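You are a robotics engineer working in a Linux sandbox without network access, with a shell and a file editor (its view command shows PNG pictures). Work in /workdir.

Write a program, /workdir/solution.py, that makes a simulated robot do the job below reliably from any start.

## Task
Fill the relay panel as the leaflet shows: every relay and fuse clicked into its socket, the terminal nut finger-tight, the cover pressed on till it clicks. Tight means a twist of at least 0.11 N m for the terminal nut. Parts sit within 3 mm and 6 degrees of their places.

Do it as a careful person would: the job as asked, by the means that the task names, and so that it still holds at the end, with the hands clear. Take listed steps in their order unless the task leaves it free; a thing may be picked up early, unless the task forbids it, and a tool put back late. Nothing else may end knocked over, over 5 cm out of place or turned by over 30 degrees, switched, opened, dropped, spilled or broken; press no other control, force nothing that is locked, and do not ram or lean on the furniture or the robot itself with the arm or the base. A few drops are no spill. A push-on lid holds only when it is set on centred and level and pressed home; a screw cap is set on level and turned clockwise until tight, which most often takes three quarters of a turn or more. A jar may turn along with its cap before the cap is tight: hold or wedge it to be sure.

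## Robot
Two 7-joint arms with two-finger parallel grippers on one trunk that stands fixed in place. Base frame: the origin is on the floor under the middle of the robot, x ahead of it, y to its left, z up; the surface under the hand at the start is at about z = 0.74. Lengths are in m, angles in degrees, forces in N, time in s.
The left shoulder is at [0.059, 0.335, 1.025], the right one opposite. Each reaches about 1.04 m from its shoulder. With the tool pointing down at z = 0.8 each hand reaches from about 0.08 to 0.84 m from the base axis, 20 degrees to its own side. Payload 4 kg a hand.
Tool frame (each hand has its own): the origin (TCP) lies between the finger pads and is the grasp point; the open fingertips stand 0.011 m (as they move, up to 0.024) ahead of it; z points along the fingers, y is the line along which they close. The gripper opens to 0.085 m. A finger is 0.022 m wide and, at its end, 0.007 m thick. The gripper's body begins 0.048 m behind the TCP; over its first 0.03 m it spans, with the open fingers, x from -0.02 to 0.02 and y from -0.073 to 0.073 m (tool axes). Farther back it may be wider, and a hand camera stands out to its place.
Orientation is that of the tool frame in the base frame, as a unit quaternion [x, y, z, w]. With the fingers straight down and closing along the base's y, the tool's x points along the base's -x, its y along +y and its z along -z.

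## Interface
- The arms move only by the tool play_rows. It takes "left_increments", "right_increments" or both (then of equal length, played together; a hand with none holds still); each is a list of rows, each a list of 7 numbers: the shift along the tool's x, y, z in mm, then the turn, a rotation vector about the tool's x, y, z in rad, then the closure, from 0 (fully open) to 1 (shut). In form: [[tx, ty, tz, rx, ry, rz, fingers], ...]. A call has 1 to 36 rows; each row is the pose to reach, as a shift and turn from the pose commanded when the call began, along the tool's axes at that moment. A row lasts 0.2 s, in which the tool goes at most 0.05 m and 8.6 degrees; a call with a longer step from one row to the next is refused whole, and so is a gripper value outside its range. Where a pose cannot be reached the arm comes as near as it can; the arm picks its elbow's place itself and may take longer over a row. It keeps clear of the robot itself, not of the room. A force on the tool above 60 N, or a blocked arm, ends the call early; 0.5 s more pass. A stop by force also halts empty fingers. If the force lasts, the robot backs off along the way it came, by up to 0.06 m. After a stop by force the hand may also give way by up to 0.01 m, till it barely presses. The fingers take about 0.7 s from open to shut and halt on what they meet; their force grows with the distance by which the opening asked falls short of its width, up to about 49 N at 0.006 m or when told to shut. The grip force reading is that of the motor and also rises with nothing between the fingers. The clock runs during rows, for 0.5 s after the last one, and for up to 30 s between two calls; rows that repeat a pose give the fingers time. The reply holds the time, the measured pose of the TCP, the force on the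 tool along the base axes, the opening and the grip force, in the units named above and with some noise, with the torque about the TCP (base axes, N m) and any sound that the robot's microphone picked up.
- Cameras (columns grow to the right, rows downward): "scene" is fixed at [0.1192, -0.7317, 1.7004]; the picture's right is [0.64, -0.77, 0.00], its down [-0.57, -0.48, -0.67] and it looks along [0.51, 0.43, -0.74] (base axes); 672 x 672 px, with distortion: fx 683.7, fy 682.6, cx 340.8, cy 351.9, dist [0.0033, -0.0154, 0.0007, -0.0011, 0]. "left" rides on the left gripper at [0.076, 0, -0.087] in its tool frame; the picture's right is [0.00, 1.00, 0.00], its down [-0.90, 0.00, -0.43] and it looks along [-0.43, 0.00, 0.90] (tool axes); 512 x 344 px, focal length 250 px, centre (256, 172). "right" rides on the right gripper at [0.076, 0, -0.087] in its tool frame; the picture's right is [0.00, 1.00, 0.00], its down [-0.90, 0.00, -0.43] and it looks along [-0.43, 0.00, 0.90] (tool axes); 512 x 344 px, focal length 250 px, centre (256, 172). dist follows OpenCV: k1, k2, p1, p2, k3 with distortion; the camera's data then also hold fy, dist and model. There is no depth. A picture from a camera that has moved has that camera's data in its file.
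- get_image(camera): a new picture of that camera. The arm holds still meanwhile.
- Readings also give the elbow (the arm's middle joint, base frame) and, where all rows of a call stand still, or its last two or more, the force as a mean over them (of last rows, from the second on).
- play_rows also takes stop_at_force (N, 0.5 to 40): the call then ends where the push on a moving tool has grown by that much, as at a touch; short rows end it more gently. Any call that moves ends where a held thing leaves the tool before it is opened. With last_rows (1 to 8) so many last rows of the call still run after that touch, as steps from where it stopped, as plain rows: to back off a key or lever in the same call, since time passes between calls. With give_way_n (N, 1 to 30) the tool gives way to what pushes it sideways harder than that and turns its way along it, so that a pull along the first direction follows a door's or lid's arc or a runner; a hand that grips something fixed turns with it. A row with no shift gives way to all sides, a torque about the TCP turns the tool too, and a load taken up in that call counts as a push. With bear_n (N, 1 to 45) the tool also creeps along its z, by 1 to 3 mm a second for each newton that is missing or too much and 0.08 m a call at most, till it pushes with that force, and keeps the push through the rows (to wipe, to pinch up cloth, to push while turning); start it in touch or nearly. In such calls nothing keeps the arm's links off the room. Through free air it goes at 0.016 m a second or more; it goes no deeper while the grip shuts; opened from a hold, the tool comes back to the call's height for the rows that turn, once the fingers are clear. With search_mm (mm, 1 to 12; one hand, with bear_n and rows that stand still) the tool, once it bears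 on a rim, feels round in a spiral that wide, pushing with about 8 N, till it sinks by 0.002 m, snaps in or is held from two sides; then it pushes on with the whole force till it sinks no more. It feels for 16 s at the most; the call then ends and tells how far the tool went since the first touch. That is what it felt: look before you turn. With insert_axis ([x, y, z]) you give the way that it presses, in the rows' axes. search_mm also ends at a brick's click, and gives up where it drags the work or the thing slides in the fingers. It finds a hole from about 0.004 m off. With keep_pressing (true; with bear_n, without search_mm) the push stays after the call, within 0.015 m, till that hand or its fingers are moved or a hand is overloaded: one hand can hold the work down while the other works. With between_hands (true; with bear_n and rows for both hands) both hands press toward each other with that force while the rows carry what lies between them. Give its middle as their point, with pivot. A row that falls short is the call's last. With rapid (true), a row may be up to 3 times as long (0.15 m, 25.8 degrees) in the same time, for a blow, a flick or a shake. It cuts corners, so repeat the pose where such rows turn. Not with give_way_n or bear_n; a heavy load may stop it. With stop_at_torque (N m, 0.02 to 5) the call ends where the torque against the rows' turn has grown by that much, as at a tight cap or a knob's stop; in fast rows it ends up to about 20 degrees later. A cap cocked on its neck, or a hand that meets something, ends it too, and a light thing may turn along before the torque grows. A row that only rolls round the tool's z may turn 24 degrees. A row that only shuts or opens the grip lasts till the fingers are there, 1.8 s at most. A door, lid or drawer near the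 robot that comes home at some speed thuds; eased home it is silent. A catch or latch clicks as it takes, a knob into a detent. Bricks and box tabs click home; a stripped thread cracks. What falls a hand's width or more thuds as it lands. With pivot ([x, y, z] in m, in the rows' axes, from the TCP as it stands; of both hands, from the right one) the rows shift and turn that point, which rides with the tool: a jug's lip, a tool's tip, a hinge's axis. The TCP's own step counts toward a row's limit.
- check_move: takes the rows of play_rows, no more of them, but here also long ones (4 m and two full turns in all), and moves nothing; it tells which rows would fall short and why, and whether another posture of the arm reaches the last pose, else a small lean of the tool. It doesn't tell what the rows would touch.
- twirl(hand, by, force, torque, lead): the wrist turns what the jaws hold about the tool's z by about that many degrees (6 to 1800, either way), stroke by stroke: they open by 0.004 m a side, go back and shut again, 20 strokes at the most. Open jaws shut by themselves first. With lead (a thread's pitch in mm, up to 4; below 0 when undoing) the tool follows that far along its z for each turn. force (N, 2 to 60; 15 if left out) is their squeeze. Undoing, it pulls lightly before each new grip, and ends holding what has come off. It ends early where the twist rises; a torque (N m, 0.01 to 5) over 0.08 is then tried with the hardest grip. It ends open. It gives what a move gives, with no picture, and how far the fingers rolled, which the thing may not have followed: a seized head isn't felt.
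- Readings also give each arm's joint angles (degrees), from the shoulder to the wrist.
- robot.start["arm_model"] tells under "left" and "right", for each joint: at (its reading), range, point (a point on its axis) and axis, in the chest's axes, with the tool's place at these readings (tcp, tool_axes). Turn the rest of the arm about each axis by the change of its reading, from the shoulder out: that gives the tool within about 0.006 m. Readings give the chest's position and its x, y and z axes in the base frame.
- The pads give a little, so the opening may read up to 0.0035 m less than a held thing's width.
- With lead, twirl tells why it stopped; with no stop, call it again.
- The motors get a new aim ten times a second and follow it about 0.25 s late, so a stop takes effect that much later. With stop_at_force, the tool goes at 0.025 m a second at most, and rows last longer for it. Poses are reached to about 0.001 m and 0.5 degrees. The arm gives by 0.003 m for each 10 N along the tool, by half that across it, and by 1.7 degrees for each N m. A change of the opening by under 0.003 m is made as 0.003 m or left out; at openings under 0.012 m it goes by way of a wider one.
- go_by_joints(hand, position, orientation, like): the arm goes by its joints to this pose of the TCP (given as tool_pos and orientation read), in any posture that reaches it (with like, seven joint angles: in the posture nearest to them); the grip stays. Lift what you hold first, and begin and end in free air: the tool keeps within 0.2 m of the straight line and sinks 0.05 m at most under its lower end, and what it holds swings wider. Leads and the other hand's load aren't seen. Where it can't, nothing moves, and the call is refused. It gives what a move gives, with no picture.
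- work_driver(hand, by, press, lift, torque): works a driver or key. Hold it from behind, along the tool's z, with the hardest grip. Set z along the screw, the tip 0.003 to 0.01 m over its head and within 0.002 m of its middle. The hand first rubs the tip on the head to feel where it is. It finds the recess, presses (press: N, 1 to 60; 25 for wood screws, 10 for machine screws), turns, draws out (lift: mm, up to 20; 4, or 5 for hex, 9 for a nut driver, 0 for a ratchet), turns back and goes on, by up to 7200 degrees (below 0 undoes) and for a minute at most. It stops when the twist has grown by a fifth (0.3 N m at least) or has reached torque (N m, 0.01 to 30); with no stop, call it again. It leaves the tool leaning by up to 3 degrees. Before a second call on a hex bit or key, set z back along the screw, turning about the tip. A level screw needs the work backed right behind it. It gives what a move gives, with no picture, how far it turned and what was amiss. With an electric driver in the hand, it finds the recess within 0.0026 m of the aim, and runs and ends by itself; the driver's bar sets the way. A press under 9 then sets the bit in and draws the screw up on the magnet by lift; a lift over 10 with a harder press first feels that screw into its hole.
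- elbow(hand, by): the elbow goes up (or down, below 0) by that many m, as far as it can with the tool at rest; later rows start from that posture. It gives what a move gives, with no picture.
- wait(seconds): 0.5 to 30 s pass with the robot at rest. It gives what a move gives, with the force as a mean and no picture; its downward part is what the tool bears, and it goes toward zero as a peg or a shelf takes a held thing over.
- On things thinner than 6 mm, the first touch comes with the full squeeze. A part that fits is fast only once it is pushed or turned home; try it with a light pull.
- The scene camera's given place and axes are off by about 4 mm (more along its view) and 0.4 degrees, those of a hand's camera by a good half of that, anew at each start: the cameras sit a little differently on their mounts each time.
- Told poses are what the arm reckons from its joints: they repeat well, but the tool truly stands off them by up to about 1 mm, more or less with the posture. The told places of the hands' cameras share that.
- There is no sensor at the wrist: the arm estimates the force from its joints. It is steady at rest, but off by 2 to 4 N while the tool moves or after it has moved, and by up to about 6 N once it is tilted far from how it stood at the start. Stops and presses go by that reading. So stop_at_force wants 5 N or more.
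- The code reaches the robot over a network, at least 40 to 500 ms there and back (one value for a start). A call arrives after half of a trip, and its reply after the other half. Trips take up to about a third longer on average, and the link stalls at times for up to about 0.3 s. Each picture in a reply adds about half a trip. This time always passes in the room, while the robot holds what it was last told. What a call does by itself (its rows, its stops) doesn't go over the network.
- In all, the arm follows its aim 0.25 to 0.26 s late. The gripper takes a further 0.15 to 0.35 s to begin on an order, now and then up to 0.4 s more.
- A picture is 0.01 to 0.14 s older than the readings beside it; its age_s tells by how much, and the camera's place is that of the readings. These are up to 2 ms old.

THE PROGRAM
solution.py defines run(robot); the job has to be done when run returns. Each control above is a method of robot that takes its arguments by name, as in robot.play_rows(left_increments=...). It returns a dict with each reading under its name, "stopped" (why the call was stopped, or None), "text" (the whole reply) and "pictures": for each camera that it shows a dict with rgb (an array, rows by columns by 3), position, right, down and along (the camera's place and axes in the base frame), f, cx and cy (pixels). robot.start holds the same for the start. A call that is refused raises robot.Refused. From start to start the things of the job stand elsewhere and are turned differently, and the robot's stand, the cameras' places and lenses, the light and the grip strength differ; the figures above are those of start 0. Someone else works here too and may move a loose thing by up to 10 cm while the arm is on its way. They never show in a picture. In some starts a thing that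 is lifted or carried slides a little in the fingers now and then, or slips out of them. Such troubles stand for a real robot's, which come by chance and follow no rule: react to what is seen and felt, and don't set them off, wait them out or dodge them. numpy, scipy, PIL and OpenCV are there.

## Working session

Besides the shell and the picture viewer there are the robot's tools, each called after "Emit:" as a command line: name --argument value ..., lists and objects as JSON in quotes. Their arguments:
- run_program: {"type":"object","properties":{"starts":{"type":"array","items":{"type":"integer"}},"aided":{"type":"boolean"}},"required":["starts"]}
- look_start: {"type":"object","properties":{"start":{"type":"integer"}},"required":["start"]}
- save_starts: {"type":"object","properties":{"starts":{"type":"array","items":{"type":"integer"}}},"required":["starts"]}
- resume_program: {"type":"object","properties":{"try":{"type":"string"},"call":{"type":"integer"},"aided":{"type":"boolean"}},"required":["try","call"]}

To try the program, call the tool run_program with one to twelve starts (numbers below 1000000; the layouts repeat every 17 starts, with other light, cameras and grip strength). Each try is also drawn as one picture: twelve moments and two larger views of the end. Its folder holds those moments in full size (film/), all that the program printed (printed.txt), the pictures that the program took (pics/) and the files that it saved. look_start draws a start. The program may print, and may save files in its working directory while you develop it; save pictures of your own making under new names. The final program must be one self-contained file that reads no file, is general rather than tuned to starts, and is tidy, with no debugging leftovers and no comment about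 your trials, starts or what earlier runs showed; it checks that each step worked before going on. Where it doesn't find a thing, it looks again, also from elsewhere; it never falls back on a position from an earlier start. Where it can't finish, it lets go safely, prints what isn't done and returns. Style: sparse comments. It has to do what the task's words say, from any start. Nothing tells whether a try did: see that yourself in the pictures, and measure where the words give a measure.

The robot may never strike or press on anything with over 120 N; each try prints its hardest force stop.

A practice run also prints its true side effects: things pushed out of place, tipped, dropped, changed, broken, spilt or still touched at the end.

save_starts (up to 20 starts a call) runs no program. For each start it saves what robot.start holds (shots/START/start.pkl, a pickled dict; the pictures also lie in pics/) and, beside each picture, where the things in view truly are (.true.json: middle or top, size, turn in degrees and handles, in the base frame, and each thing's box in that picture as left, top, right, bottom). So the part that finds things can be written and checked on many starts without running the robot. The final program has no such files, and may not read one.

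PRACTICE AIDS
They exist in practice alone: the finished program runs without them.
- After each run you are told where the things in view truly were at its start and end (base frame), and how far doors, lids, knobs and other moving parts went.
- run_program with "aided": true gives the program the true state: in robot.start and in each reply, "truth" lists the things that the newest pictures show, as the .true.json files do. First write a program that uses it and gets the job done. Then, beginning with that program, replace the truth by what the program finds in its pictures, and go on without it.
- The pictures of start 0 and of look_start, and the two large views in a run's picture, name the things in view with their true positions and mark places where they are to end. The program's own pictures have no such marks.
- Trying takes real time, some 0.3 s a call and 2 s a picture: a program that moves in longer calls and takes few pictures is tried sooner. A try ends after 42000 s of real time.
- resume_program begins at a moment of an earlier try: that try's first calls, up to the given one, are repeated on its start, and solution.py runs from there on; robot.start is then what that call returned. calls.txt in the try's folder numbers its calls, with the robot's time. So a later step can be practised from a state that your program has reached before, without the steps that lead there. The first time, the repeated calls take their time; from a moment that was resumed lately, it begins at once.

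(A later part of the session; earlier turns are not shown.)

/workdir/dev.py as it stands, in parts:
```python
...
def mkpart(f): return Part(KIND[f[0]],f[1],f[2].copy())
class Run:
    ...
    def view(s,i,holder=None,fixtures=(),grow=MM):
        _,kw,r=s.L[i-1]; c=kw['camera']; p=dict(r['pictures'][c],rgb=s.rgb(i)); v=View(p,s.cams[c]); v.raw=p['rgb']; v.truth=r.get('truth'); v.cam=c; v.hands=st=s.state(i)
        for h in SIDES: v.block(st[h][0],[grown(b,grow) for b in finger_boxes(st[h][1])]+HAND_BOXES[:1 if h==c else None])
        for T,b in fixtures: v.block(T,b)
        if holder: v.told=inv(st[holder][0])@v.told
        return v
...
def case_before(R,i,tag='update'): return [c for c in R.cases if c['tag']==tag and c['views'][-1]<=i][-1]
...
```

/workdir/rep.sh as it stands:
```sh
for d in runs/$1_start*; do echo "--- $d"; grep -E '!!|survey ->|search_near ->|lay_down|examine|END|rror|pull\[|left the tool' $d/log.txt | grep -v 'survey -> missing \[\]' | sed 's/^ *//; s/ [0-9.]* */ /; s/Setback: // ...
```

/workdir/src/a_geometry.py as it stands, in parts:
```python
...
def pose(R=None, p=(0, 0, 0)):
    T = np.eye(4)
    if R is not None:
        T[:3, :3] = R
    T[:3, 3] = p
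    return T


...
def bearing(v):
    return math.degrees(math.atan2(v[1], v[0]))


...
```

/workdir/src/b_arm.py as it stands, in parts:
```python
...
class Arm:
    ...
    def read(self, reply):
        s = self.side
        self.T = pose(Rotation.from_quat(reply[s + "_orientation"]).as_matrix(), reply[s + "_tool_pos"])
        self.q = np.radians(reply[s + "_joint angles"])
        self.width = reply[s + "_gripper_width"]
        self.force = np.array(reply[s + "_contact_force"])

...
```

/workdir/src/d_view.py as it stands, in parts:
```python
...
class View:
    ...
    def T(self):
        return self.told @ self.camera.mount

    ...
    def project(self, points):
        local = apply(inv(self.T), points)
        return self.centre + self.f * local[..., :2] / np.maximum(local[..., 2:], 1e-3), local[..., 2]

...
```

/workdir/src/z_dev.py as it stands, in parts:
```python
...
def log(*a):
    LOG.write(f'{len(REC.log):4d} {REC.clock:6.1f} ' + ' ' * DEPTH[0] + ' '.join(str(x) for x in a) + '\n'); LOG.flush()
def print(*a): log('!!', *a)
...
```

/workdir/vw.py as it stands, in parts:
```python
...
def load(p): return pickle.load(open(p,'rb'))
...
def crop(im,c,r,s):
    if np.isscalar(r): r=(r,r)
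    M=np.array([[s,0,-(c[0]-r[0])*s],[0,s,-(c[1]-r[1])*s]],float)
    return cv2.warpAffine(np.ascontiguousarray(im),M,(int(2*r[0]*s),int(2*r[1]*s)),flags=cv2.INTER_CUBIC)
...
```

```bash
cd /workdir && awk '$1>=195 && $1<=330' runs/013_start15/log.txt | cut -c1-190
```

```text
 197  411.3    note moved=2.0631 by=0
 197  411.3   line_up -> correction [ 0.3 -0.8 -0. ]
 200  416.6   feel -> short 8.3 [-0.5 -0.2  8.3]
 201  421.2      . play_rows  heard: snap
 201  421.2   wiggle_in -> off [-1.1 -0.1  0.6] F[-2.5  0.7  2.3]
 204  424.4 fit ==== black relay
 204  424.4  plan -> black relay at [0.762 0.248 0.757] q0.49 tilt93 err [ 0.6  0.3 -0.7] t90 left pass c5.5 w28 o44 lean47
 204  424.4  pick black relay
 204  424.4   note height=0.91
 215  435.9   plan -> black relay at [0.761 0.247 0.757] q0.39 tilt91 err [ 0.2 -1.5 -1.5] t90 left move c8.0 w28 o44 lean1
 229  454.5  !! Setback: the fingers did not get the black relay (opening 30 mm).
 229  454.5  plan -> black relay at [0.763 0.248 0.758] q0.36 tilt86 err [-0.3 -0.4 -0.4] t90 left drag c9.5 w0 o0 lean10 pull[23.  9.  0.]
 229  454.5  pick black relay
 236  463.1   plan -> black relay at [0.763 0.248 0.757] q0.41 tilt88 err [-0.2 -0.5 -0.8] t90 left move c9.3 w28 o44 lean21
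 241  474.8   close_on -> 28.4 F[-0.2  1.1  5.3]
 243  478.2   lay_down left
 248  489.9    feel -> short 2.4 [0.5 0.1 2.3]
 250  492.2  plan -> black relay at [0.413 0.01  0.758] q0.41 tilt90 err [-303.3  -40.6  -32.5] t0 left pass c1.2 w28 o44 lean0
 250  492.2  pick black relay
 257  522.6   plan -> black relay at [0.414 0.009 0.753] q0.60 tilt90 err [ 0.5  0.2 -0.9] t90 left pass c0.9 w28 o44 lean0
 261  529.7   close_on -> 28.1 F[0.7 0.3 0.9]
 263  533.0  hand_over left
 264  536.5     . go_by_joints stopped (left hand): the held thing left the tool; the commanded pose is now the measured one
 264  536.5  !! Setback: the black relay slipped out of the left hand.
 264  536.5  search_near [ 0.384 -0.002  0.846]
 273  547.1  search_near -> missing []
 273  547.1  plan -> black relay at [ 0.416 -0.085  0.753] q0.62 tilt90 err [ 0.7  0.3 -0.9] t90 left pass c1.0 w28 o44 lean0
 273  547.1  pick black relay
 280  553.9   plan -> black relay at [ 0.416 -0.085  0.753] q0.47 tilt92 err [ 0.7 -0.2 -0.6] t90 left pass c1.0 w28 o44 lean2
 284  561.2   close_on -> 28.1 F[0.  0.7 2. ]
 286  564.5  hand_over left
 287  567.1     . go_by_joints stopped (left hand): the held thing left the tool; the commanded pose is now the measured one
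 287  567.1  !! Setback: the black relay slipped out of the left hand.
 287  567.1  search_near [ 0.358 -0.05   0.854]
 288  571.9     . go_by_joints  heard: thud, thud
 305  594.2  search_near -> missing [('relay', 'black')]
 305  594.2  survey 
```

```bash
cd /workdir && cat > t.py <<'E'
from dev import *
for d in sorted(glob.glob('runs/013_*')+glob.glob('runs/009_*')):
    st,L=load(d+'/record.pkl'); out=[]
    for i,(n,kw,r) in enumerate(L):
        if isinstance(r,str) or 'left the tool' not in (r.get('stopped') or ''): continue
        h='left' if 'left hand' in r['stopped'] else 'right'
        p=next(e[2] for e in L[i-1::-1] if e[0]!='get_image' and not isinstance(e[2],str))
        a,b=np.array(p[h+'_tool_pos']),np.array(r[h+'_tool_pos'])
        goal=np.array(kw.get('position',b))
        print(d[5:],i+1,n[:4],h[0],'from',a.round(2),'at',b.round(2),'goal',goal.round(2),'dt%.1f'%(r['clock']-p['clock']),'w %.1f->%.1f'%(p[h+'_gripper_width']*1e3,r[h+'_gripper_width']*1e3),'F%.0f'%p[h+'_grasp_force'],'thud' in r['text'])
E
OMP_NUM_THREADS=1 python t.py
```

```text
009_start4 668 play r from [ 0.73 -0.23  0.77] at [ 0.73 -0.23  0.77] goal [ 0.73 -0.23  0.77] dt2.0 w 49.3->0.0 F0 False
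013_start11 486 go_b r from [ 0.42 -0.3   1.  ] at [ 0.42 -0.02  0.9 ] goal [ 0.42 -0.01  0.89] dt3.8 w 28.8->0.0 F48 True
013_start12 150 go_b l from [0.66 0.01 1.02] at [0.63 0.1  1.04] goal [0.42 0.3  1.  ] dt5.2 w 28.0->0.0 F40 True
013_start12 174 go_b l from [ 0.55 -0.03  0.87] at [0.56 0.07 0.86] goal [0.37 0.03 0.87] dt3.5 w 28.0->0.0 F40 False
013_start12 360 go_b l from [0.45 0.01 0.87] at [0.36 0.   0.86] goal [0.42 0.01 0.89] dt5.3 w 28.8->0.0 F40 True
013_start12 452 play l from [ 0.45 -0.21  0.77] at [ 0.45 -0.21  0.77] goal [ 0.45 -0.21  0.77] dt1.6 w 46.8->0.0 F0 False
013_start13 296 play l from [0.7  0.16 0.96] at [0.68 0.16 1.02] goal [0.68 0.16 1.02] dt1.8 w 28.8->0.0 F39 True
013_start13 432 go_b l from [ 0.52 -0.19  0.84] at [ 0.43 -0.03  0.9 ] goal [0.42 0.01 0.9 ] dt4.6 w 29.1->0.0 F39 True
013_start13 690 go_b r from [ 0.42 -0.05  0.92] at [ 0.43 -0.04  0.92] goal [ 0.62 -0.14  0.86] dt2.6 w 8.8->0.0 F39 True
013_start14 262 play l from [ 0.34 -0.22  0.87] at [ 0.34 -0.22  0.83] goal [ 0.34 -0.22  0.83] dt1.0 w 28.0->0.0 F39 True
013_start14 508 go_b l from [0.42 0.3  1.  ] at [0.42 0.04 0.92] goal [0.42 0.01 0.89] dt3.1 w 28.7->0.0 F39 True
013_start14 838 play l from [0.62 0.18 0.8 ] at [0.62 0.18 0.84] goal [0.62 0.18 0.84] dt1.3 w 28.7->0.0 F40 False
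013_start15 156 go_b l from [0.42 0.01 0.89] at [0.41 0.01 0.82] goal [0.42 0.   0.82] dt5.6 w 28.1->0.0 F42 False
013_start15 264 go_b l from [0.41 0.01 0.84] at [ 0.38 -0.    0.85] goal [0.42 0.01 0.89] dt3.5 w 28.1->0.0 F43 False
013_start15 287 go_b l from [ 0.41 -0.08  0.84] at [ 0.36 -0.05  0.85] goal [0.42 0.01 0.89] dt2.6 w 28.1->0.0 F44 False
013_start16 247 go_b l from [ 0.45 -0.01  0.84] at [ 0.41 -0.    0.89] goal [0.42 0.01 0.89] dt5.3 w 28.1->0.0 F44 True
013_start16 706 go_b l from [0.42 0.01 0.89] at [0.42 0.01 0.89] goal [ 0.46 -0.07  0.94] dt1.7 w 28.7->0.0 F44 True
013_start16 730 go_b r from [ 0.43 -0.02  0.84] at [0.39 0.   0.89] goal [ 0.42 -0.01  0.89] dt5.4 w 28.7->0.0 F44 True
013_start16 771 go_b l from [0.42 0.05 0.93] at [ 0.56 -0.05  0.88] goal [ 0.62 -0.05  0.86] dt3.9 w 8.8->0.0 F44 True
013_start16 850 play l from [0.66 0.06 0.77] at [0.66 0.06 0.77] goal [0.66 0.06 0.77] dt1.5 w 38.8->0.0 F0 False
013_start16 874 go_b l from [0.68 0.07 0.87] at [ 0.54 -0.03  0.9 ] goal [0.42 0.01 0.9 ] dt5.6 w 29.2->0.0 F44 True
013_start16 954 go_b r from [ 0.42 -0.05  0.93] at [ 0.59 -0.12  0.86] goal [ 0.62 -0.14  0.86] dt4.0 w 8.8->0.0 F44 False
013_start16 992 go_b l from [0.41 0.05 0.92] at [ 0.47 -0.06  0.97] goal [ 0.62 -0.14  0.86] dt3.8 w 8.8->0.0 F44 True
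013_start16 1229 play r from [ 0.76 -0.45  0.87] at [ 0.75 -0.45  0.87] goal [ 0.75 -0.45  0.87] dt0.7 w 14.5->0.0 F0 False
013_start6 334 go_b l from [0.42 0.05 0.93] at [ 0.53 -0.04  0.88] goal [ 0.61 -0.05  0.86] dt3.9 w 9.0->0.0 F40 True
013_start6 710 go_b r from [ 0.73 -0.14  0.87] at [0.49 0.03 0.92] goal [ 0.42 -0.01  0.9 ] dt7.9 w 29.1->0.0 F41 True
013_start6 759 go_b l from [0.42 0.05 0.93] at [ 0.46 -0.06  0.92] goal [ 0.57 -0.14  0.86] dt6.0 w 9.0->0.0 F40 True
013_start7 472 play l from [0.36 0.11 0.77] at [0.36 0.11 0.79] goal [0.36 0.11 0.79] dt1.7 w 29.3->0.0 F42 False
013_start7 504 go_b l from [ 0.47 -0.01  1.09] at [0.49 0.08 1.07] goal [0.42 0.3  1.  ] dt4.1 w 28.9->0.0 F42 True
```

View /workdir/runs/013_start7/film.png

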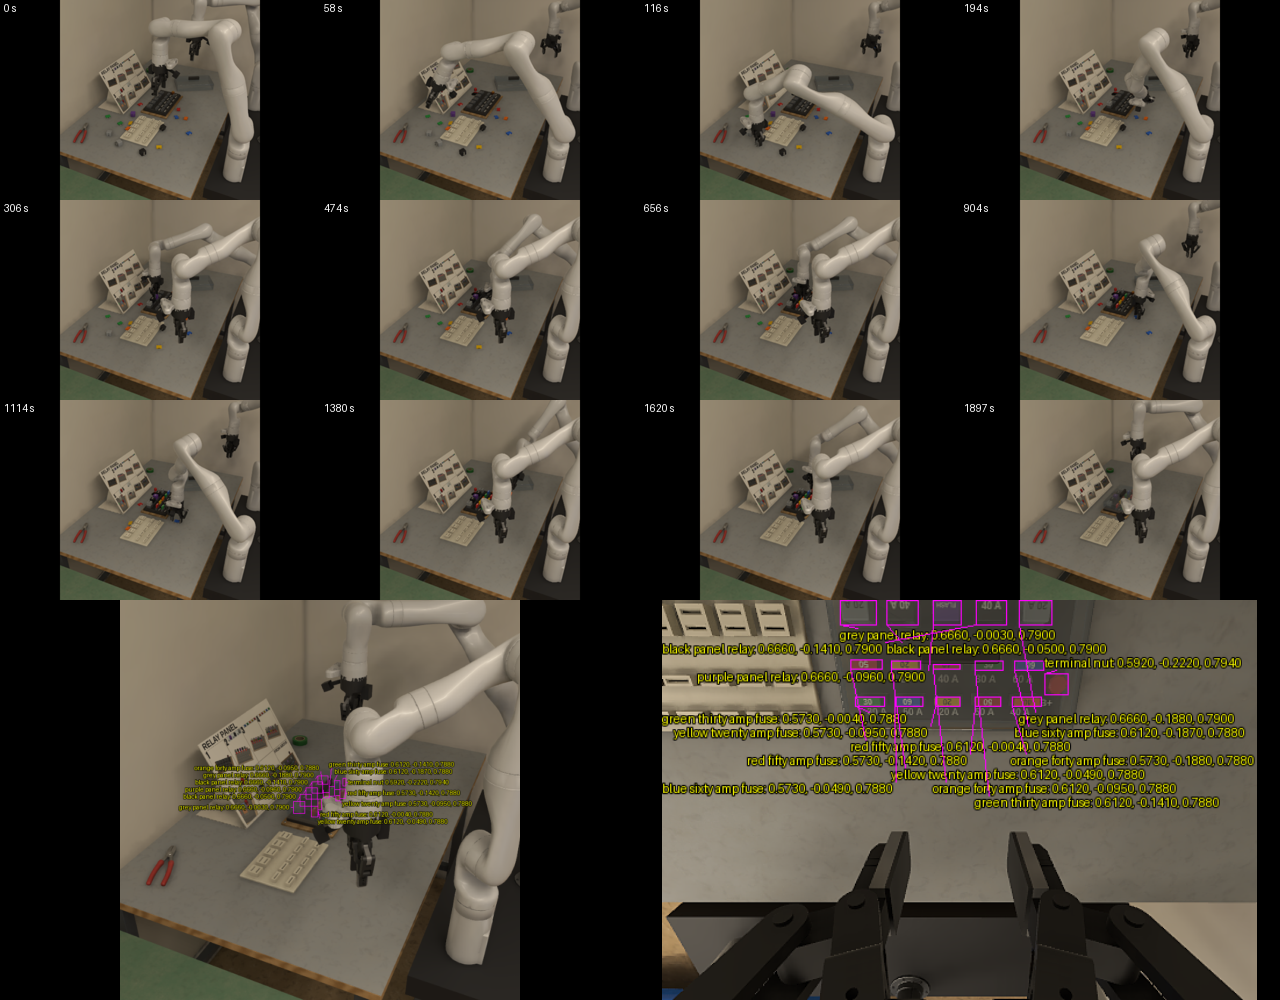

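```bash
cd /workdir; cat > t.py <<'E'
from dev import *
import re
for d in sorted(glob.glob('runs/013_*')):
    st,L=load(d+'/record.pkl'); lines=open(d+'/log.txt').read().splitlines()
    for k,l in enumerate(lines):
        m=re.search(r'^ *(\d+).*Setback: the (.*) slipped out of the (\w+)',l)
        if not m: continue
        i,name,h=int(m[1]),m[2],m[3]; r=L[i-1][2]; T=pose(Rotation.from_quat(r[h+'_orientation']).as_matrix(),r[h+'_tool_pos'])
        n=next((x for x in lines[k:] if 'plan -> '+name in x),None)
        p=np.array([float(v) for v in re.search(r'at \[(.*?)\]',n)[1].split()]) if n else np.zeros(3)
        print(d[9:],i,name,h[0],'at',T[:3,3].round(2),'z',T[:3,2].round(1),'-> d',((p-T[:3,3])[:2]*100).round(0),'z%.3f'%p[2],n and n.split()[0])
E
OMP_NUM_THREADS=1 python t.py
```

```text
start11 486 blue fuse r at [ 0.42 -0.02  0.9 ] z [-0.   0.7 -0.7] -> d [5. 7.] z0.744 486
start12 150 purple relay l at [0.63 0.1  1.04] z [-0.   0.1 -1. ] -> d [ -1. -15.] z0.761 159
start12 174 purple relay l at [0.56 0.07 0.86] z [ 0.4  0.5 -0.7] -> d [-0.  6.] z0.766 183
start12 360 yellow fuse l at [0.36 0.   0.86] z [-0.2  0.3 -0.9] -> d [24.  1.] z0.757 360
start13 296 red fuse l at [0.68 0.16 1.02] z [ 0. -0. -1.] -> d [19.  6.] z0.744 296
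start13 432 green fuse l at [ 0.43 -0.03  0.9 ] z [-0.1 -0.6 -0.8] -> d [12. 28.] z0.744 432
start13 690 red fuse r at [ 0.43 -0.04  0.92] z [-0.2  0.6 -0.7] -> d [2. 8.] z0.745 699
start14 262 grey relay l at [ 0.34 -0.22  0.83] z [-0.2 -0.3 -0.9] -> d [-5.  1.] z0.757 273
start14 508 green fuse l at [0.42 0.04 0.92] z [-0.1 -0.6 -0.8] -> d [3. 6.] z0.744 508Traceback (most recent call last):
  File "/workdir/t.py", line 8, in <module>
    i,name,h=int(m[1]),m[2],m[3]; r=L[i-1][2]; T=pose(Rotation.from_quat(r[h+'_orientation']).as_matrix(),r[h+'_tool_pos'])
                                                                         ~^^^^^^^^^^^^^^^^^^
KeyError: 'left_orientation'
```

```bash
cd /workdir && cat > t.py <<'E'
from dev import *
import re
for d in sorted(glob.glob('runs/013_*')):
    st,L=load(d+'/record.pkl'); lines=open(d+'/log.txt').read().splitlines()
    def seen(a,b,name):
        c,k=name.split()
        return [(i,t) for i in range(a,min(b,len(L))) if not isinstance(L[i][2],str) for t in L[i][2].get('truth') or [] if c in t['name'] and k in t['name']]
    for k,l in enumerate(lines):
        m=re.search(r'^ *(\d+).*Setback: the (.*) slipped out of the (\w+)',l)
        if not m: continue
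        i,name,h=int(m[1]),m[2],m[3]; i=max(j+1 for j in range(i) if not isinstance(L[j][2],str) and 'left the tool' in (L[j][2].get('stopped') or '')); r=L[i-1][2]; T=pose(Rotation.from_quat(r[h+'_orientation']).as_matrix(),r[h+'_tool_pos'])
        old=np.array([t['centre'] for _,t in seen(0,i-1,name)])
        new=[(j,t) for j,t in seen(i,i+400,name) if np.linalg.norm(old-t['centre'],axis=1).min()>.01 and t['centre'][2]<.785+.05*(j<i+20)]
        p=np.array(new[0][1]['centre']) if new else np.zeros(3)
        print(d[9:],i,name,h[0],'at',T[:3,3].round(2),'z',T[:3,2].round(1),'-> d',((p-T[:3,3])[:2]*100).round(0),'z%.3f'%p[2],new and (new[0][0],new[0][1]['tilt']))
E
OMP_NUM_THREADS=1 python t.py; sed -n 288,292p runs/013_start15/calls.txt | cut -c1-300
```

```text
start11 486 blue fuse r at [ 0.42 -0.02  0.9 ] z [-0.   0.7 -0.7] -> d [2. 4.] z0.744 (486, 87)
start12 150 purple relay l at [0.63 0.1  1.04] z [-0.   0.1 -1. ] -> d [ -1. -15.] z0.761 (150, 64)
start12 174 purple relay l at [0.56 0.07 0.86] z [ 0.4  0.5 -0.7] -> d [-0.  5.] z0.766 (174, 54)
start12 360 yellow fuse l at [0.36 0.   0.86] z [-0.2  0.3 -0.9] -> d [0. 0.] z0.744 (360, 87)
start13 296 red fuse l at [0.68 0.16 1.02] z [ 0. -0. -1.] -> d [-1. -2.] z0.752 (296, 87)
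start13 432 green fuse l at [ 0.43 -0.03  0.9 ] z [-0.1 -0.6 -0.8] -> d [-10. -12.] z0.744 (432, 87)
start13 690 red fuse r at [ 0.43 -0.04  0.92] z [-0.2  0.6 -0.7] -> d [3. 8.] z0.744 (690, 87)
start14 262 grey relay l at [ 0.34 -0.22  0.83] z [-0.2 -0.3 -0.9] -> d [-5.  1.] z0.754 (262, 90)
start14 508 green fuse l at [0.42 0.04 0.92] z [-0.1 -0.6 -0.8] -> d [ 3. -5.] z0.744 (508, 87)
start14 838 orange fuse l at [0.62 0.18 0.84] z [ 0. -0. -1.] -> d [ 1. -1.] z0.822 (857, 87)
start15 156 purple relay l at [0.41 0.01 0.82] z [ 0. -0. -1.] -> d [ 3. -9.] z0.754 (156, 90)
start15 264 black relay l at [ 0.38 -0.    0.85] z [ 0.1 -0.4 -0.9] -> d [ 3. -8.] z0.754 (264, 90)
start15 287 black relay l at [ 0.36 -0.05  0.85] z [-0.3 -0.1 -1. ] -> d [45. 19.] z0.014 (287, 90)
start16 247 grey relay l at [ 0.41 -0.    0.89] z [-0.1 -0.7 -0.7] -> d [ -0. -29.] z0.754 (247, 90)
start16 706 blue fuse l at [0.42 0.01 0.89] z [ 0.  -0.7 -0.7] -> d [ 2. -4.] z0.744 (706, 87)
start16 730 blue fuse r at [0.39 0.   0.89] z [-0.3  0.6 -0.8] -> d [ 3. -3.] z0.744 (730, 87)
start16 771 blue fuse l at [ 0.56 -0.05  0.88] z [-0.2 -0.  -1. ] -> d [ 1. -7.] z0.757 (771, 180)
start16 874 yellow fuse l at [ 0.54 -0.03  0.9 ] z [-0.3  0.1 -1. ] -> d [-2.  1.] z0.744 (874, 87)
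start16 954 red fuse r at [ 0.59 -0.12  0.86] z [-0.1 -0.  -1. ] -> d [ -7. -15.] z0.744 (954, 87)
start16 992 red fuse l at [ 0.47 -0.06  0.97] z [-0.2 -0.6 -0.8] -> d [-7. -8.] z0.744 (992, 87)
288 578.9 s play_rows
289 579.0 s get_image
290 581.2 s go_by_joints
291 581.3 s get_image
292 582.7 s play_rowsTraceback (most recent call last):
  File "/workdir/t.py", line 12, in <module>
    old=np.array([t['centre'] for _,t in seen(0,i-1,name)])
                                         ~~~~^^^^^^^^^^^^
  File "/workdir/t.py", line 6, in seen
    c,k=name.split()
    ^^^
ValueError: not enough values to unpack (expected 2, got 1)
```

```bash
cd /workdir && sed -n 280,288p runs/013_start15/calls.txt | cut -c1-200; cat > t.py <<'E'
from dev import *
st,L=load('runs/013_start15/record.pkl')
for i in range(281,289):
    n,kw,r=L[i]; print(i+1,n,{k:(np.round(v[-1],2).tolist(),len(v)) if 'incr' in k else v if np.isscalar(v) else np.round(v,2).tolist() for k,v in kw.items()}, r.get('clock'), r.get('left_gripper_width'), r.get('left_grasp_force'))
print(L[286][2]['text'][:900])
print([(t['name'],t['centre']) for t in L[286][2].get('truth') or [] if 'black' in t['name']])
E
OMP_NUM_THREADS=1 python t.py; cat exp.py
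```

```text
280 561.2 s play_rows
281 562.5 s play_rows
282 564.5 s play_rows
283 567.1 s go_by_joints
284 571.9 s go_by_joints
285 576.3 s go_by_joints
286 577.6 s play_rows
287 577.7 s get_image
288 578.9 s play_rows
282 play_rows {'left_increments': ([-0.0, 0.0, 40.0, 0.0, 0.0, 0.0, 0.48], 2)} 556.7 0.0448 0.2
283 play_rows {'left_increments': ([-0.0, 0.0, 30.0, 0.0, 0.0, 0.0, 0.48], 13), 'stop_at_force': 8} 559.8 0.0448 0.2
284 play_rows {'left_increments': ([0.0, 0.0, 0.0, 0.0, 0.0, 0.0, 1.0], 1)} 561.2 0.0281 42.9
285 play_rows {'left_increments': ([0.84, -0.05, -19.98, 0.0, 0.0, 0.0, 1.0], 4), 'stop_at_force': 15} 562.5 0.0281 43.1
286 play_rows {'left_increments': ([-0.84, 0.05, -50.02, -0.0, -0.0, -0.0, 1.0], 3)} 564.5 0.0281 43.7
287 go_by_joints {'hand': 'left', 'position': [0.42, 0.01, 0.89], 'like': [-6.61, 35.08, -30.0, 118.46, -61.13, 30.1, -52.46], 'orientation': [0.65, 0.65, -0.27, 0.27]} 567.1 0.0 34.7
288 go_by_joints {'hand': 'left', 'position': [0.29, 0.48, 1.02], 'like': [-64.7, -1.87, -30.0, 113.19, -1.0, 68.44, -13.01], 'orientation': [0.91, 0.41, -0.0, 0.0]} 571.9 0.0 35.1
289 go_by_joints {'hand': 'right', 'position': [0.32, -0.05, 0.94], 'like': [23.87, 19.35, -30.0, 106.17, 11.33, 57.42, -58.62], 'orientation': [1.0, 0.0, 0.0, 0.0]} 576.3 0.0 34.1
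clock: 567.1
left_tool_pos: [0.3577, -0.0503, 0.8543]
left_orientation: [0.955, 0.257, -0.146, 0.038]
left_contact_force: [-1.1, 0.3, 0.7]
left_wrist_torque: [0.03, -0.11, -0.35]
left_gripper_width: 0.0
left_grasp_force: 34.7
left_joint angles: [30.8, 40.5, -17.2, 90.7, -6.9, 55.2, -70.3]
left_elbow: [0.2961, 0.1962, 1.3462]
right_tool_pos: [0.2895, -0.4799, 1.0199]
right_orientation: [0.954, -0.301, -0.001, -0.001]
right_contact_force: [-1.1, 0.6, 0.5]
right_wrist_torque: [-0.02, -0.14, -0.03]
right_gripper_width: 0.0456
right_grasp_force: 0.0
right_joint angles: [-55.7, -2.0, -21.3, 113.5, -0.8, 68.5, -0.2]
right_elbow: [0.0459, -0.319, 1.4454]
chest position: [0.0, -0.0002, 1.0247]
chest axes: [[1.0, 0.0, 0.0], [0.0, 1.0, 0.0001], [0.0, -0.0001, 1.0]]
stopped (left hand): the held thing left the tool; the commanded pose is now the measured one
[('black panel relay', [0.716, 0.051, 0.79]), ('black panel relay', [0.137, -0.09, 0.28])]
"""python exp.py FILE: solution.py = geometry, arm, rig + FILE"""
import sys,glob
s=''.join(open(f'src/{n}.py').read() for n in ([f[4:-3] for f in sorted(glob.glob('src/[a-z]_*.py'))] if 'full' in sys.argv else ('a_geometry','b_arm','c_rig')))+'''
np.set_printoptions(suppress=True,linewidth=200,precision=2)
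def show(tag,r,s='right'):
    print(tag,r['clock'],r[s+'_tool_pos'],'F',r[s+'_contact_force'],'T',r[s+'_wrist_torque'],'w',r[s+'_gripper_width'],r[s+'_grasp_force'],'q',np.round(r[s+'_joint angles']).astype(int).tolist(),[x[:160] for x in r['text'].splitlines() if not x.startswith(('left_','right_','clock','chest','right joints','left joints'))])
    return r
'''+open(sys.argv[1]).read()
open('solution.py','w').write(s)
```

```bash
cd /workdir && cat > e1.py <<'E'
def run(robot):
    c=1-26.5/85
    def p(tag,r): print(tag,r['clock'],np.round(r['left_tool_pos'],3),r['left_gripper_width'],r['left_grasp_force'],r['stopped'],[t['centre'] for t in r.get('truth') or [] if 'black' in t['name']],'thud' in r['text']); return r
    p('start',robot.start)
    p('relax',robot.play_rows(left_increments=[[0,0,0,0,0,0,c]]))
    p('lift',robot.play_rows(left_increments=[[.84*k/4,0,-5*k,0,0,0,c] for k in range(1,5)],stop_at_force=15))
    p('up',robot.play_rows(left_increments=[[0,0,-50*k/3,0,0,0,c] for k in range(1,4)]))
    p('swing',robot.go_by_joints(hand='left',position=[0.42,0.01,0.89],like=[-6.61,35.08,-30.0,118.46,-61.13,30.1,-52.46],orientation=[0.6533,0.6533,-0.2706,0.2706]))
    p('wait',robot.wait(seconds=1))
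E
python exp.py e1.py
```

```text
(no output)
```

Emit:
resume_program --try "013_start15" --call 280 --aided true

```text
start 15: the program ran to its end; ended at 586 s after 5 calls; force stops 0; side effects: none; picture: runs/014_start15/film.png
truly, at the start (base frame, m): grey panel relay middle [0.477, 0.394, 0.754], turned -23.0 degrees; black panel relay middle [0.695, 0.481, 0.754], turned -161.0 degrees; purple panel relay middle [0.498, 0.048, 0.754], turned 32.0 degrees; black panel relay middle [0.761, 0.248, 0.758], turned -18.0 degrees; grey panel relay middle [0.493, 0.3, 0.754], turned 174.0 degrees; green thirty amp fuse middle [0.556, 0.267, 0.747], turned 39.0 degrees; blue sixty amp fuse middle [0.437, 0.155, 0.744], turned 111.0 degrees; yellow twenty amp fuse middle [0.818, 0.413, 0.744], turned 57.0 degrees; red fifty amp fuse middle [0.672, 0.359, 0.752], turned -8.0 degrees; orange forty amp fuse middle [0.586, 0.36, 0.765], turned -112.0 degrees; red fifty amp fuse middle [0.562, -0.109, 0.744], turned -102.0 degrees; yellow twenty amp fuse middle [0.697, 0.156, 0.748], turned -67.0 degrees; orange forty amp fuse middle [0.748, 0.147, 0.752], turned 7.0 degrees; green thirty amp fuse middle [0.761, 0.171, 0.744], turned -21.0 degrees; blue sixty amp fuse middle [0.571, 0.176, 0.75], turned -43.0 degrees; terminal nut middle [0.718, -0.286, 0.749], turned -158.0 degrees
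truly, at the end (base frame, m): grey panel relay middle [0.477, 0.394, 0.754], turned -23.0 degrees; black panel relay middle [0.716, 0.051, 0.79], turned 90.0 degrees; purple panel relay middle [0.453, -0.077, 0.754], turned -72.0 degrees; black panel relay middle [0.403, 0.005, 0.759], turned -58.0 degrees; grey panel relay middle [0.716, 0.097, 0.79], turned -90.0 degrees; green thirty amp fuse middle [0.556, 0.266, 0.747], turned 40.0 degrees; blue sixty amp fuse middle [0.437, 0.155, 0.744], turned 111.0 degrees; yellow twenty amp fuse middle [0.818, 0.413, 0.744], turned 57.0 degrees; red fifty amp fuse middle [0.672, 0.359, 0.752], turned -8.0 degrees; orange forty amp fuse middle [0.56, 0.381, 0.75], turned -153.0 degrees; red fifty amp fuse middle [0.562, -0.109, 0.744], turned -102.0 degrees; yellow twenty amp fuse middle [0.697, 0.156, 0.748], turned -67.0 degrees; orange forty amp fuse middle [0.748, 0.147, 0.752], turned 7.0 degrees; green thirty amp fuse middle [0.761, 0.171, 0.744], turned -21.0 degrees; blue sixty amp fuse middle [0.571, 0.176, 0.75], turned -42.0 degrees; terminal nut middle [0.718, -0.286, 0.749], turned -158.0 degrees
start 575.4 [ 0.41 -0.09  0.77] 0.0 31.2 None [[0.716, 0.051, 0.79], [0.403, 0.005, 0.759]] False
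relax 577.0 [ 0.41 -0.09  0.77] 0.0267 0.0 None [[0.716, 0.051, 0.79], [0.403, 0.005, 0.759]] False
lift 578.3 [ 0.41 -0.09  0.79] 0.0267 0.1 None [[0.716, 0.051, 0.79], [0.403, 0.005, 0.759]] False
up 579.5 [ 0.41 -0.09  0.84] 0.0267 0.1 None [[0.716, 0.051, 0.79], [0.403, 0.005, 0.759]] False
swing 584.5 [0.42 0.01 0.89] 0.0267 0.0 None [[0.716, 0.051, 0.79], [0.403, 0.005, 0.759]] False
wait 586.1 [0.42 0.01 0.89] 0.0267 0.0 None [[0.716, 0.051, 0.79], [0.403, 0.005, 0.759]] False
```

```bash
cd /workdir; awk '$1>=653 && $1<=790' runs/013_start9/log.txt | cut -c1-170 | sed 's/^ *//; s/ [0-9.]* */ /'
```

```text
653 fit ==== red fuse
653 plan -> red fuse at [0.684 0.232 0.751] q0.63 tilt86 err [-0.1  0.5 -0.8] t87 left drag c9.5 w0 o0 lean0 pull[-4. 25.  0.]
653 pick red fuse
661 plan -> red fuse at [0.684 0.232 0.752] q0.62 tilt84 err [0.1 0.  0.1] t87 left drag c9.5 w0 o0 lean0 pull[-4. 25.  0.]
666 feel -> short 3.7 [ 0.  -0.2  3.7]
668 feel -> short 1.8 [ 0.2  1.8 -0.2]
670 plan -> red fuse at [0.68  0.255 0.752] q0.62 tilt84 err [-4.  22.9  0.1] t87 left drag c9.5 w0 o0 lean0 pull[-4. 25.  0.]
670 pick red fuse
676 plan -> red fuse at [0.684 0.23  0.752] q0.62 tilt96 err [ 0.4 -0.7  0.4] t87 left drag c9.5 w0 o0 lean0 pull[-4. 25.  0.]
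682 plan -> red fuse at [0.684 0.231 0.752] q0.63 tilt95 err [ 0.4 -0.4  0.4] t87 left drag c9.5 w0 o0 lean0 pull[-4. 25.  0.]
687 feel -> short 5.1 [-0.6  0.1  5. ]
691 plan -> red fuse at [0.68  0.254 0.752] q0.63 tilt95 err [-3.7 23.1  0.4] t87 left drag c9.5 w0 o0 lean0 pull[-4. 25.  0.]
691 pick red fuse
697 !! Setback: the red fuse is not where it was seen.
697 plan -> red fuse at [0.685 0.228 0.752] q0.65 tilt84 err [ 0.4 -0.7 -0.3] t87 left drag c9.5 w0 o0 lean0 pull[-4. 25.  0.]
697 pick red fuse
703 plan -> red fuse at [0.686 0.228 0.752] q0.60 tilt94 err [ 0.6 -0.9  0.1] t87 left drag c9.5 w0 o0 lean0 pull[-14. -79.   0.]
707 feel -> short 1.4 [ 0.4  0.7 -1.2]
708 feel -> short 5.6 [0.2 0.2 5.6]
712 plan -> red fuse at [0.672 0.15  0.752] q0.60 tilt94 err [-13.2 -79.3   0.1] t87 left pass c1.4 w29 o45 lean4
712 pick red fuse
719 !! Setback: the red fuse is not where it was seen.
719 plan -> red fuse at [0.685 0.228 0.752] q0.57 tilt85 err [-0.1 -0.1 -0.5] t87 left drag c9.5 w0 o0 lean0 pull[-4. 25.  0.]
719 pick red fuse
726 plan -> red fuse at [0.685 0.228 0.752] q0.66 tilt89 err [-0.2 -0.1 -0.2] t87 left drag c9.5 w0 o0 lean0 pull[-4. 25.  0.]
731 feel -> short 6.4 [-0.2  0.3  6.4]
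733 feel -> short 2.0 [0.6 1.9 0.4]
735 plan -> red fuse at [0.681 0.25  0.752] q0.66 tilt89 err [-4.2 22.5 -0.2] t87 left drag c9.5 w0 o0 lean0 pull[-4. 25.  0.]
735 pick red fuse
741 !! Setback: the red fuse is not where it was seen.
741 plan -> red fuse at [0.685 0.226 0.752] q0.59 tilt71 err [-1.  -0.5  0.3] t87 left drag c9.5 w0 o0 lean0 pull[-4. 25.  0.]
741 pick red fuse
747 plan -> red fuse at [0.685 0.227 0.752] q0.68 tilt89 err [-0.8 -0.5  0.3] t87 left drag c9.5 w0 o0 lean0 pull[ -8. -44.   0.]
752 feel -> short 6.0 [0.1 0.8 6. ]
756 plan -> red fuse at [0.678 0.183 0.752] q0.68 tilt89 err [ -8.5 -44.    0.3] t87 left drag c9.5 w0 o0 lean0 pull[ 61. -51.   0.]
756 pick red fuse
762 !! Setback: the red fuse is not where it was seen.
762 plan -> red fuse at [0.685 0.226 0.751] q0.64 tilt79 err [ 0.3 -0.2 -0.7] t87 left drag c9.5 w0 o0 lean0 pull[-14. -79.   0.]
762 pick red fuse
768 plan -> red fuse at [0.685 0.226 0.751] q0.68 tilt89 err [ 0.  -0.4 -0.6] t87 left drag c9.5 w0 o0 lean0 pull[-14. -79.   0.]
772 feel -> short 1.3 [ 0.1 -0.8 -1. ]
773 feel -> short 6.3 [ 0.3 -0.7  6.3]
777 plan -> red fuse at [0.671 0.148 0.751] q0.68 tilt89 err [-13.7 -78.4  -0.6] t87 left pass c1.2 w29 o45 lean2
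777 pick red fuse
784 !! Setback: the red fuse is not where it was seen.
784 plan -> red fuse at [0.685 0.224 0.752] q0.56 tilt94 err [-1.   0.2  0.2] t87 left drag c9.5 w0 o0 lean0 pull[-14. -79.   0.]
784 pick red fuse
```

```bash
cd /workdir && cat > t.py <<'E'
from dev import *
R=Run('013_start9')
for i in list(range(663,670))+list(range(706,712)):
    n,kw,r=R.L[i]
    if n!='get_image': print(i+1,n[:4],r['left_tool_pos'],r['left_contact_force'],r['left_gripper_width'],(r['stopped'] or '')[:50])
ims=[]
c=case_before(R,661); print(c['views'])
for i in c['views']:
    v=R.view(i); u,d=v.project(np.array([.684,.232,.752])); ims.append(crop(v.raw,u,70,3))
c=case_before(R,676)
for i in c['views']:
    v=R.view(i); u,d=v.project(np.array([.684,.232,.752])); ims.append(crop(v.raw,u,70,3))
cv2.imwrite('o.png',np.vstack([np.hstack([cv2.resize(a,(400,400)) for a in ims[k:k+3]]) for k in (0,3)])[...,::-1])
for T,b in c['fixtures'][:2]: print(T[:3,3],bearing(T[:3,0]))
p=[mkpart(f) for f in c['after']]; print([(q.name,q.at) for q in p])
E
OMP_NUM_THREADS=1 python t.py
```

```text
664 play [0.6829, 0.2374, 0.8198] [2.2, -0.7, 0.1] 0.0 
665 play [0.683, 0.2373, 0.7891] [3.3, -0.9, -1.5] 0.0 
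666 play [0.6827, 0.2371, 0.7809] [0.9, -0.6, -0.9] 0.0 stopped in row 13 (left hand): the force on the to
667 play [0.6827, 0.2371, 0.7807] [0.0, -0.5, 1.1] 0.0 
668 play [0.6786, 0.2635, 0.7787] [1.1, 0.5, 2.6] 0.0 
669 play [0.6786, 0.2614, 0.7932] [1.4, -0.2, -2.1] 0.0 
670 play [0.6824, 0.2375, 0.8534] [1.7, -1.3, -1.2] 0.0 
707 play [0.6845, 0.2341, 0.7862] [1.0, -1.5, -1.8] 0.0 
708 play [0.6843, 0.2336, 0.781] [1.3, -1.2, -0.5] 0.0 stopped in row 12 (left hand): the force on the to
709 play [0.6843, 0.2336, 0.7809] [0.4, -1.0, 1.5] 0.0 
710 play [0.6702, 0.1545, 0.7788] [1.3, -1.3, -1.6] 0.0 
711 play [0.6701, 0.1544, 0.794] [1.0, -1.3, -1.1] 0.0 
712 play [0.6838, 0.2335, 0.8513] [1.7, -2.6, -1.2] 0.0 
[657, 659, 661]
[ 0.62 -0.06  0.74] 0.06790255212312157
[0.66 0.3  0.74] 6.480831231175636
[('nut', array([ 0.735, -0.213,  0.749])), ('orange fuse', array([0.46 , 0.045, 0.744])), ('red fuse', array([0.683, 0.236, 0.752]))]
```

View /workdir/o.png

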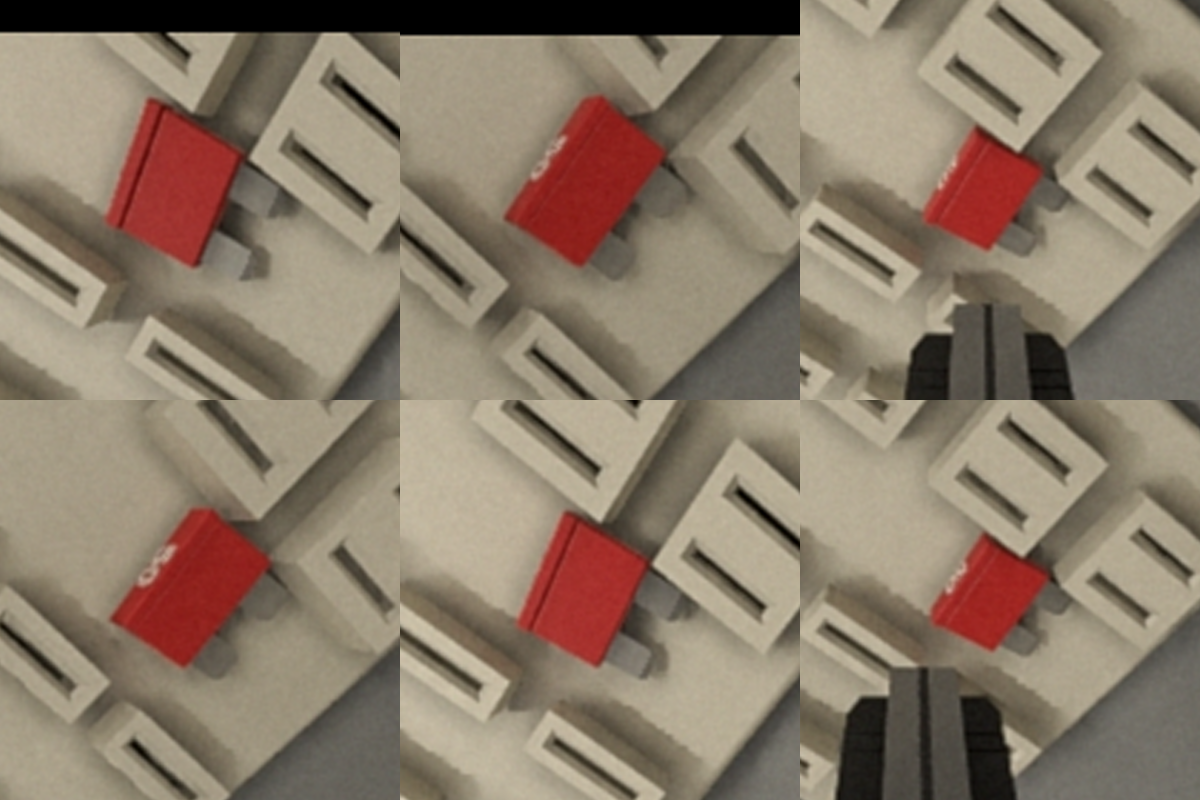

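```bash
cd /workdir && cat runs/013_*/log.txt | grep '!!' | sed 's/.*!! //; s/Setback: //; s/\(grey\|black\|purple\|red\|green\|blue\|yellow\|orange\) //g; s/left\|right/X/' | sort | uniq -c | sort -rn | cut -c1-120; awk '$1>=669 && $1<=800' runs/013_start4/log.txt | cut -c1-170 | sed 's/^ *//; s/ [0-9.]* */ /' | grep -v '^[0-9]* pick'
```

```text
     27 the fuse is not where it was seen.
     18 the fuse slipped out of the X hand.
     10 All parts are in, the nut is tight and the cover is on.
      9 the relay cannot be handed over as it is held.
      9 the X arm finds no clear way.
      8 the X hand did not get there (out of reach).
      7 the relay slipped out of the X hand.
      6 the fingers did not get the fuse (opening 0 mm).
      5 the fuse has slid in the fingers.
      3 no relay is to be seen.
      2 the fingers did not get the relay (opening 0 mm).
      1 the fingers did not get the relay (opening 30 mm).
      1 the cover slipped out of the X hand.
      1 Not done: relay, fuse, fuse, fuse, fuse, fuse, fuse, fuse, fuse, fuse, fuse, nut, cover.
      1 Not done: fuse, nut, cover.
669 fit ==== red fuse
669 plan -> red fuse at [ 0.727 -0.218  0.743] q0.66 tilt88 err [-0.3  0.1 -0.5] t87 right drag c9.5 w0 o0 lean0 pull[25.  0.  0.]
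669 note detour=[0.29 0.48 1.02]
678 plan -> red fuse at [ 0.727 -0.218  0.744] q0.65 tilt89 err [0.1 0.2 0. ] t87 right drag c9.5 w0 o0 lean0 pull[23.  9.  0.]
683 feel -> short 5.8 [0.6 0.2 5.7]
685 feel -> short 2.2 [ 0.  -1.1  1.9]
687 plan -> red fuse at [ 0.749 -0.21   0.744] q0.65 tilt89 err [21.6  8.   0. ] t87 right pass c4.9 w29 o45 lean1
694 plan -> red fuse at [ 0.749 -0.216  0.744] q0.72 tilt86 err [0.3 1.3 0. ] t87 right pass c5.7 w29 o45 lean4
706 !! Setback: the fingers did not get the red fuse (opening 0 mm).
706 plan -> red fuse at [ 0.741 -0.215  0.745] q0.73 tilt80 err [-0.4  1.6  0.6] t87 right drag c9.5 w0 o0 lean0 pull[ 13. -22.   0.]
713 plan -> red fuse at [ 0.741 -0.216  0.744] q0.71 tilt88 err [-0.5  1.2  0.2] t87 right pass c7.7 w29 o39 lean3
726 !! Setback: the fingers did not get the red fuse (opening 0 mm).
726 plan -> red fuse at [ 0.732 -0.215  0.745] q0.71 tilt83 err [-0.4  0.9  0.6] t87 right drag c9.5 w0 o0 lean0 pull[19. 16.  0.]
735 plan -> red fuse at [ 0.731 -0.215  0.744] q0.66 tilt87 err [-0.5  0.7 -0.1] t87 right drag c9.5 w0 o0 lean0 pull[19. 16.  0.]
740 feel -> short 5.2 [ 0.8 -0.1  5.1]
742 feel -> short 2.6 [-0.9 -1.   2.2]
744 plan -> red fuse at [ 0.749 -0.201  0.744] q0.66 tilt87 err [16.7 15.1 -0.1] t87 right move c6.4 w29 o45 lean3
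751 plan -> red fuse at [ 0.749 -0.204  0.744] q0.71 tilt85 err [-0.5  1.4  0.2] t87 right move c6.4 w29 o45 lean5
755 close_on -> 29.2 F[2.9 0.7 1.9]
757 lay_down right
764 plan -> red fuse at [0.418 0.01  0.746] q0.71 tilt90 err [-194.   113.8  -42.5] t0 left pass c1.2 w29 o45 lean0
772 plan -> red fuse at [0.419 0.01  0.744] q0.71 tilt85 err [-0.3 -0.6  0.2] t87 left pass c1.6 w29 o45 lean6
776 close_on -> 28.8 F[-1.8  1.1  0.5]
778 hand_over left
785 measure_load -> red fuse at [ 0.42  -0.001  0.878] q0.49 tilt50 err [-0.2  0.4  1. ] t48 in hand [-4.6  0.  22.6] 95.0
789 close_on -> 8.6 F[ 4.3 -0.5 -2.7]
793 measure_load -> red fuse at [ 0.42  -0.001  0.878] q0.49 tilt50 err [-0.1 -0.4  0.3] t49 in hand [-0.6  0.  17.2] 0.3
794 insert right
797 note moved=0.9137 by=0
797 line_up -> correction [-0.3  0.3 -0. ]
800 feel -> short 8.7 [-0.1 -0.9  8.7]
```

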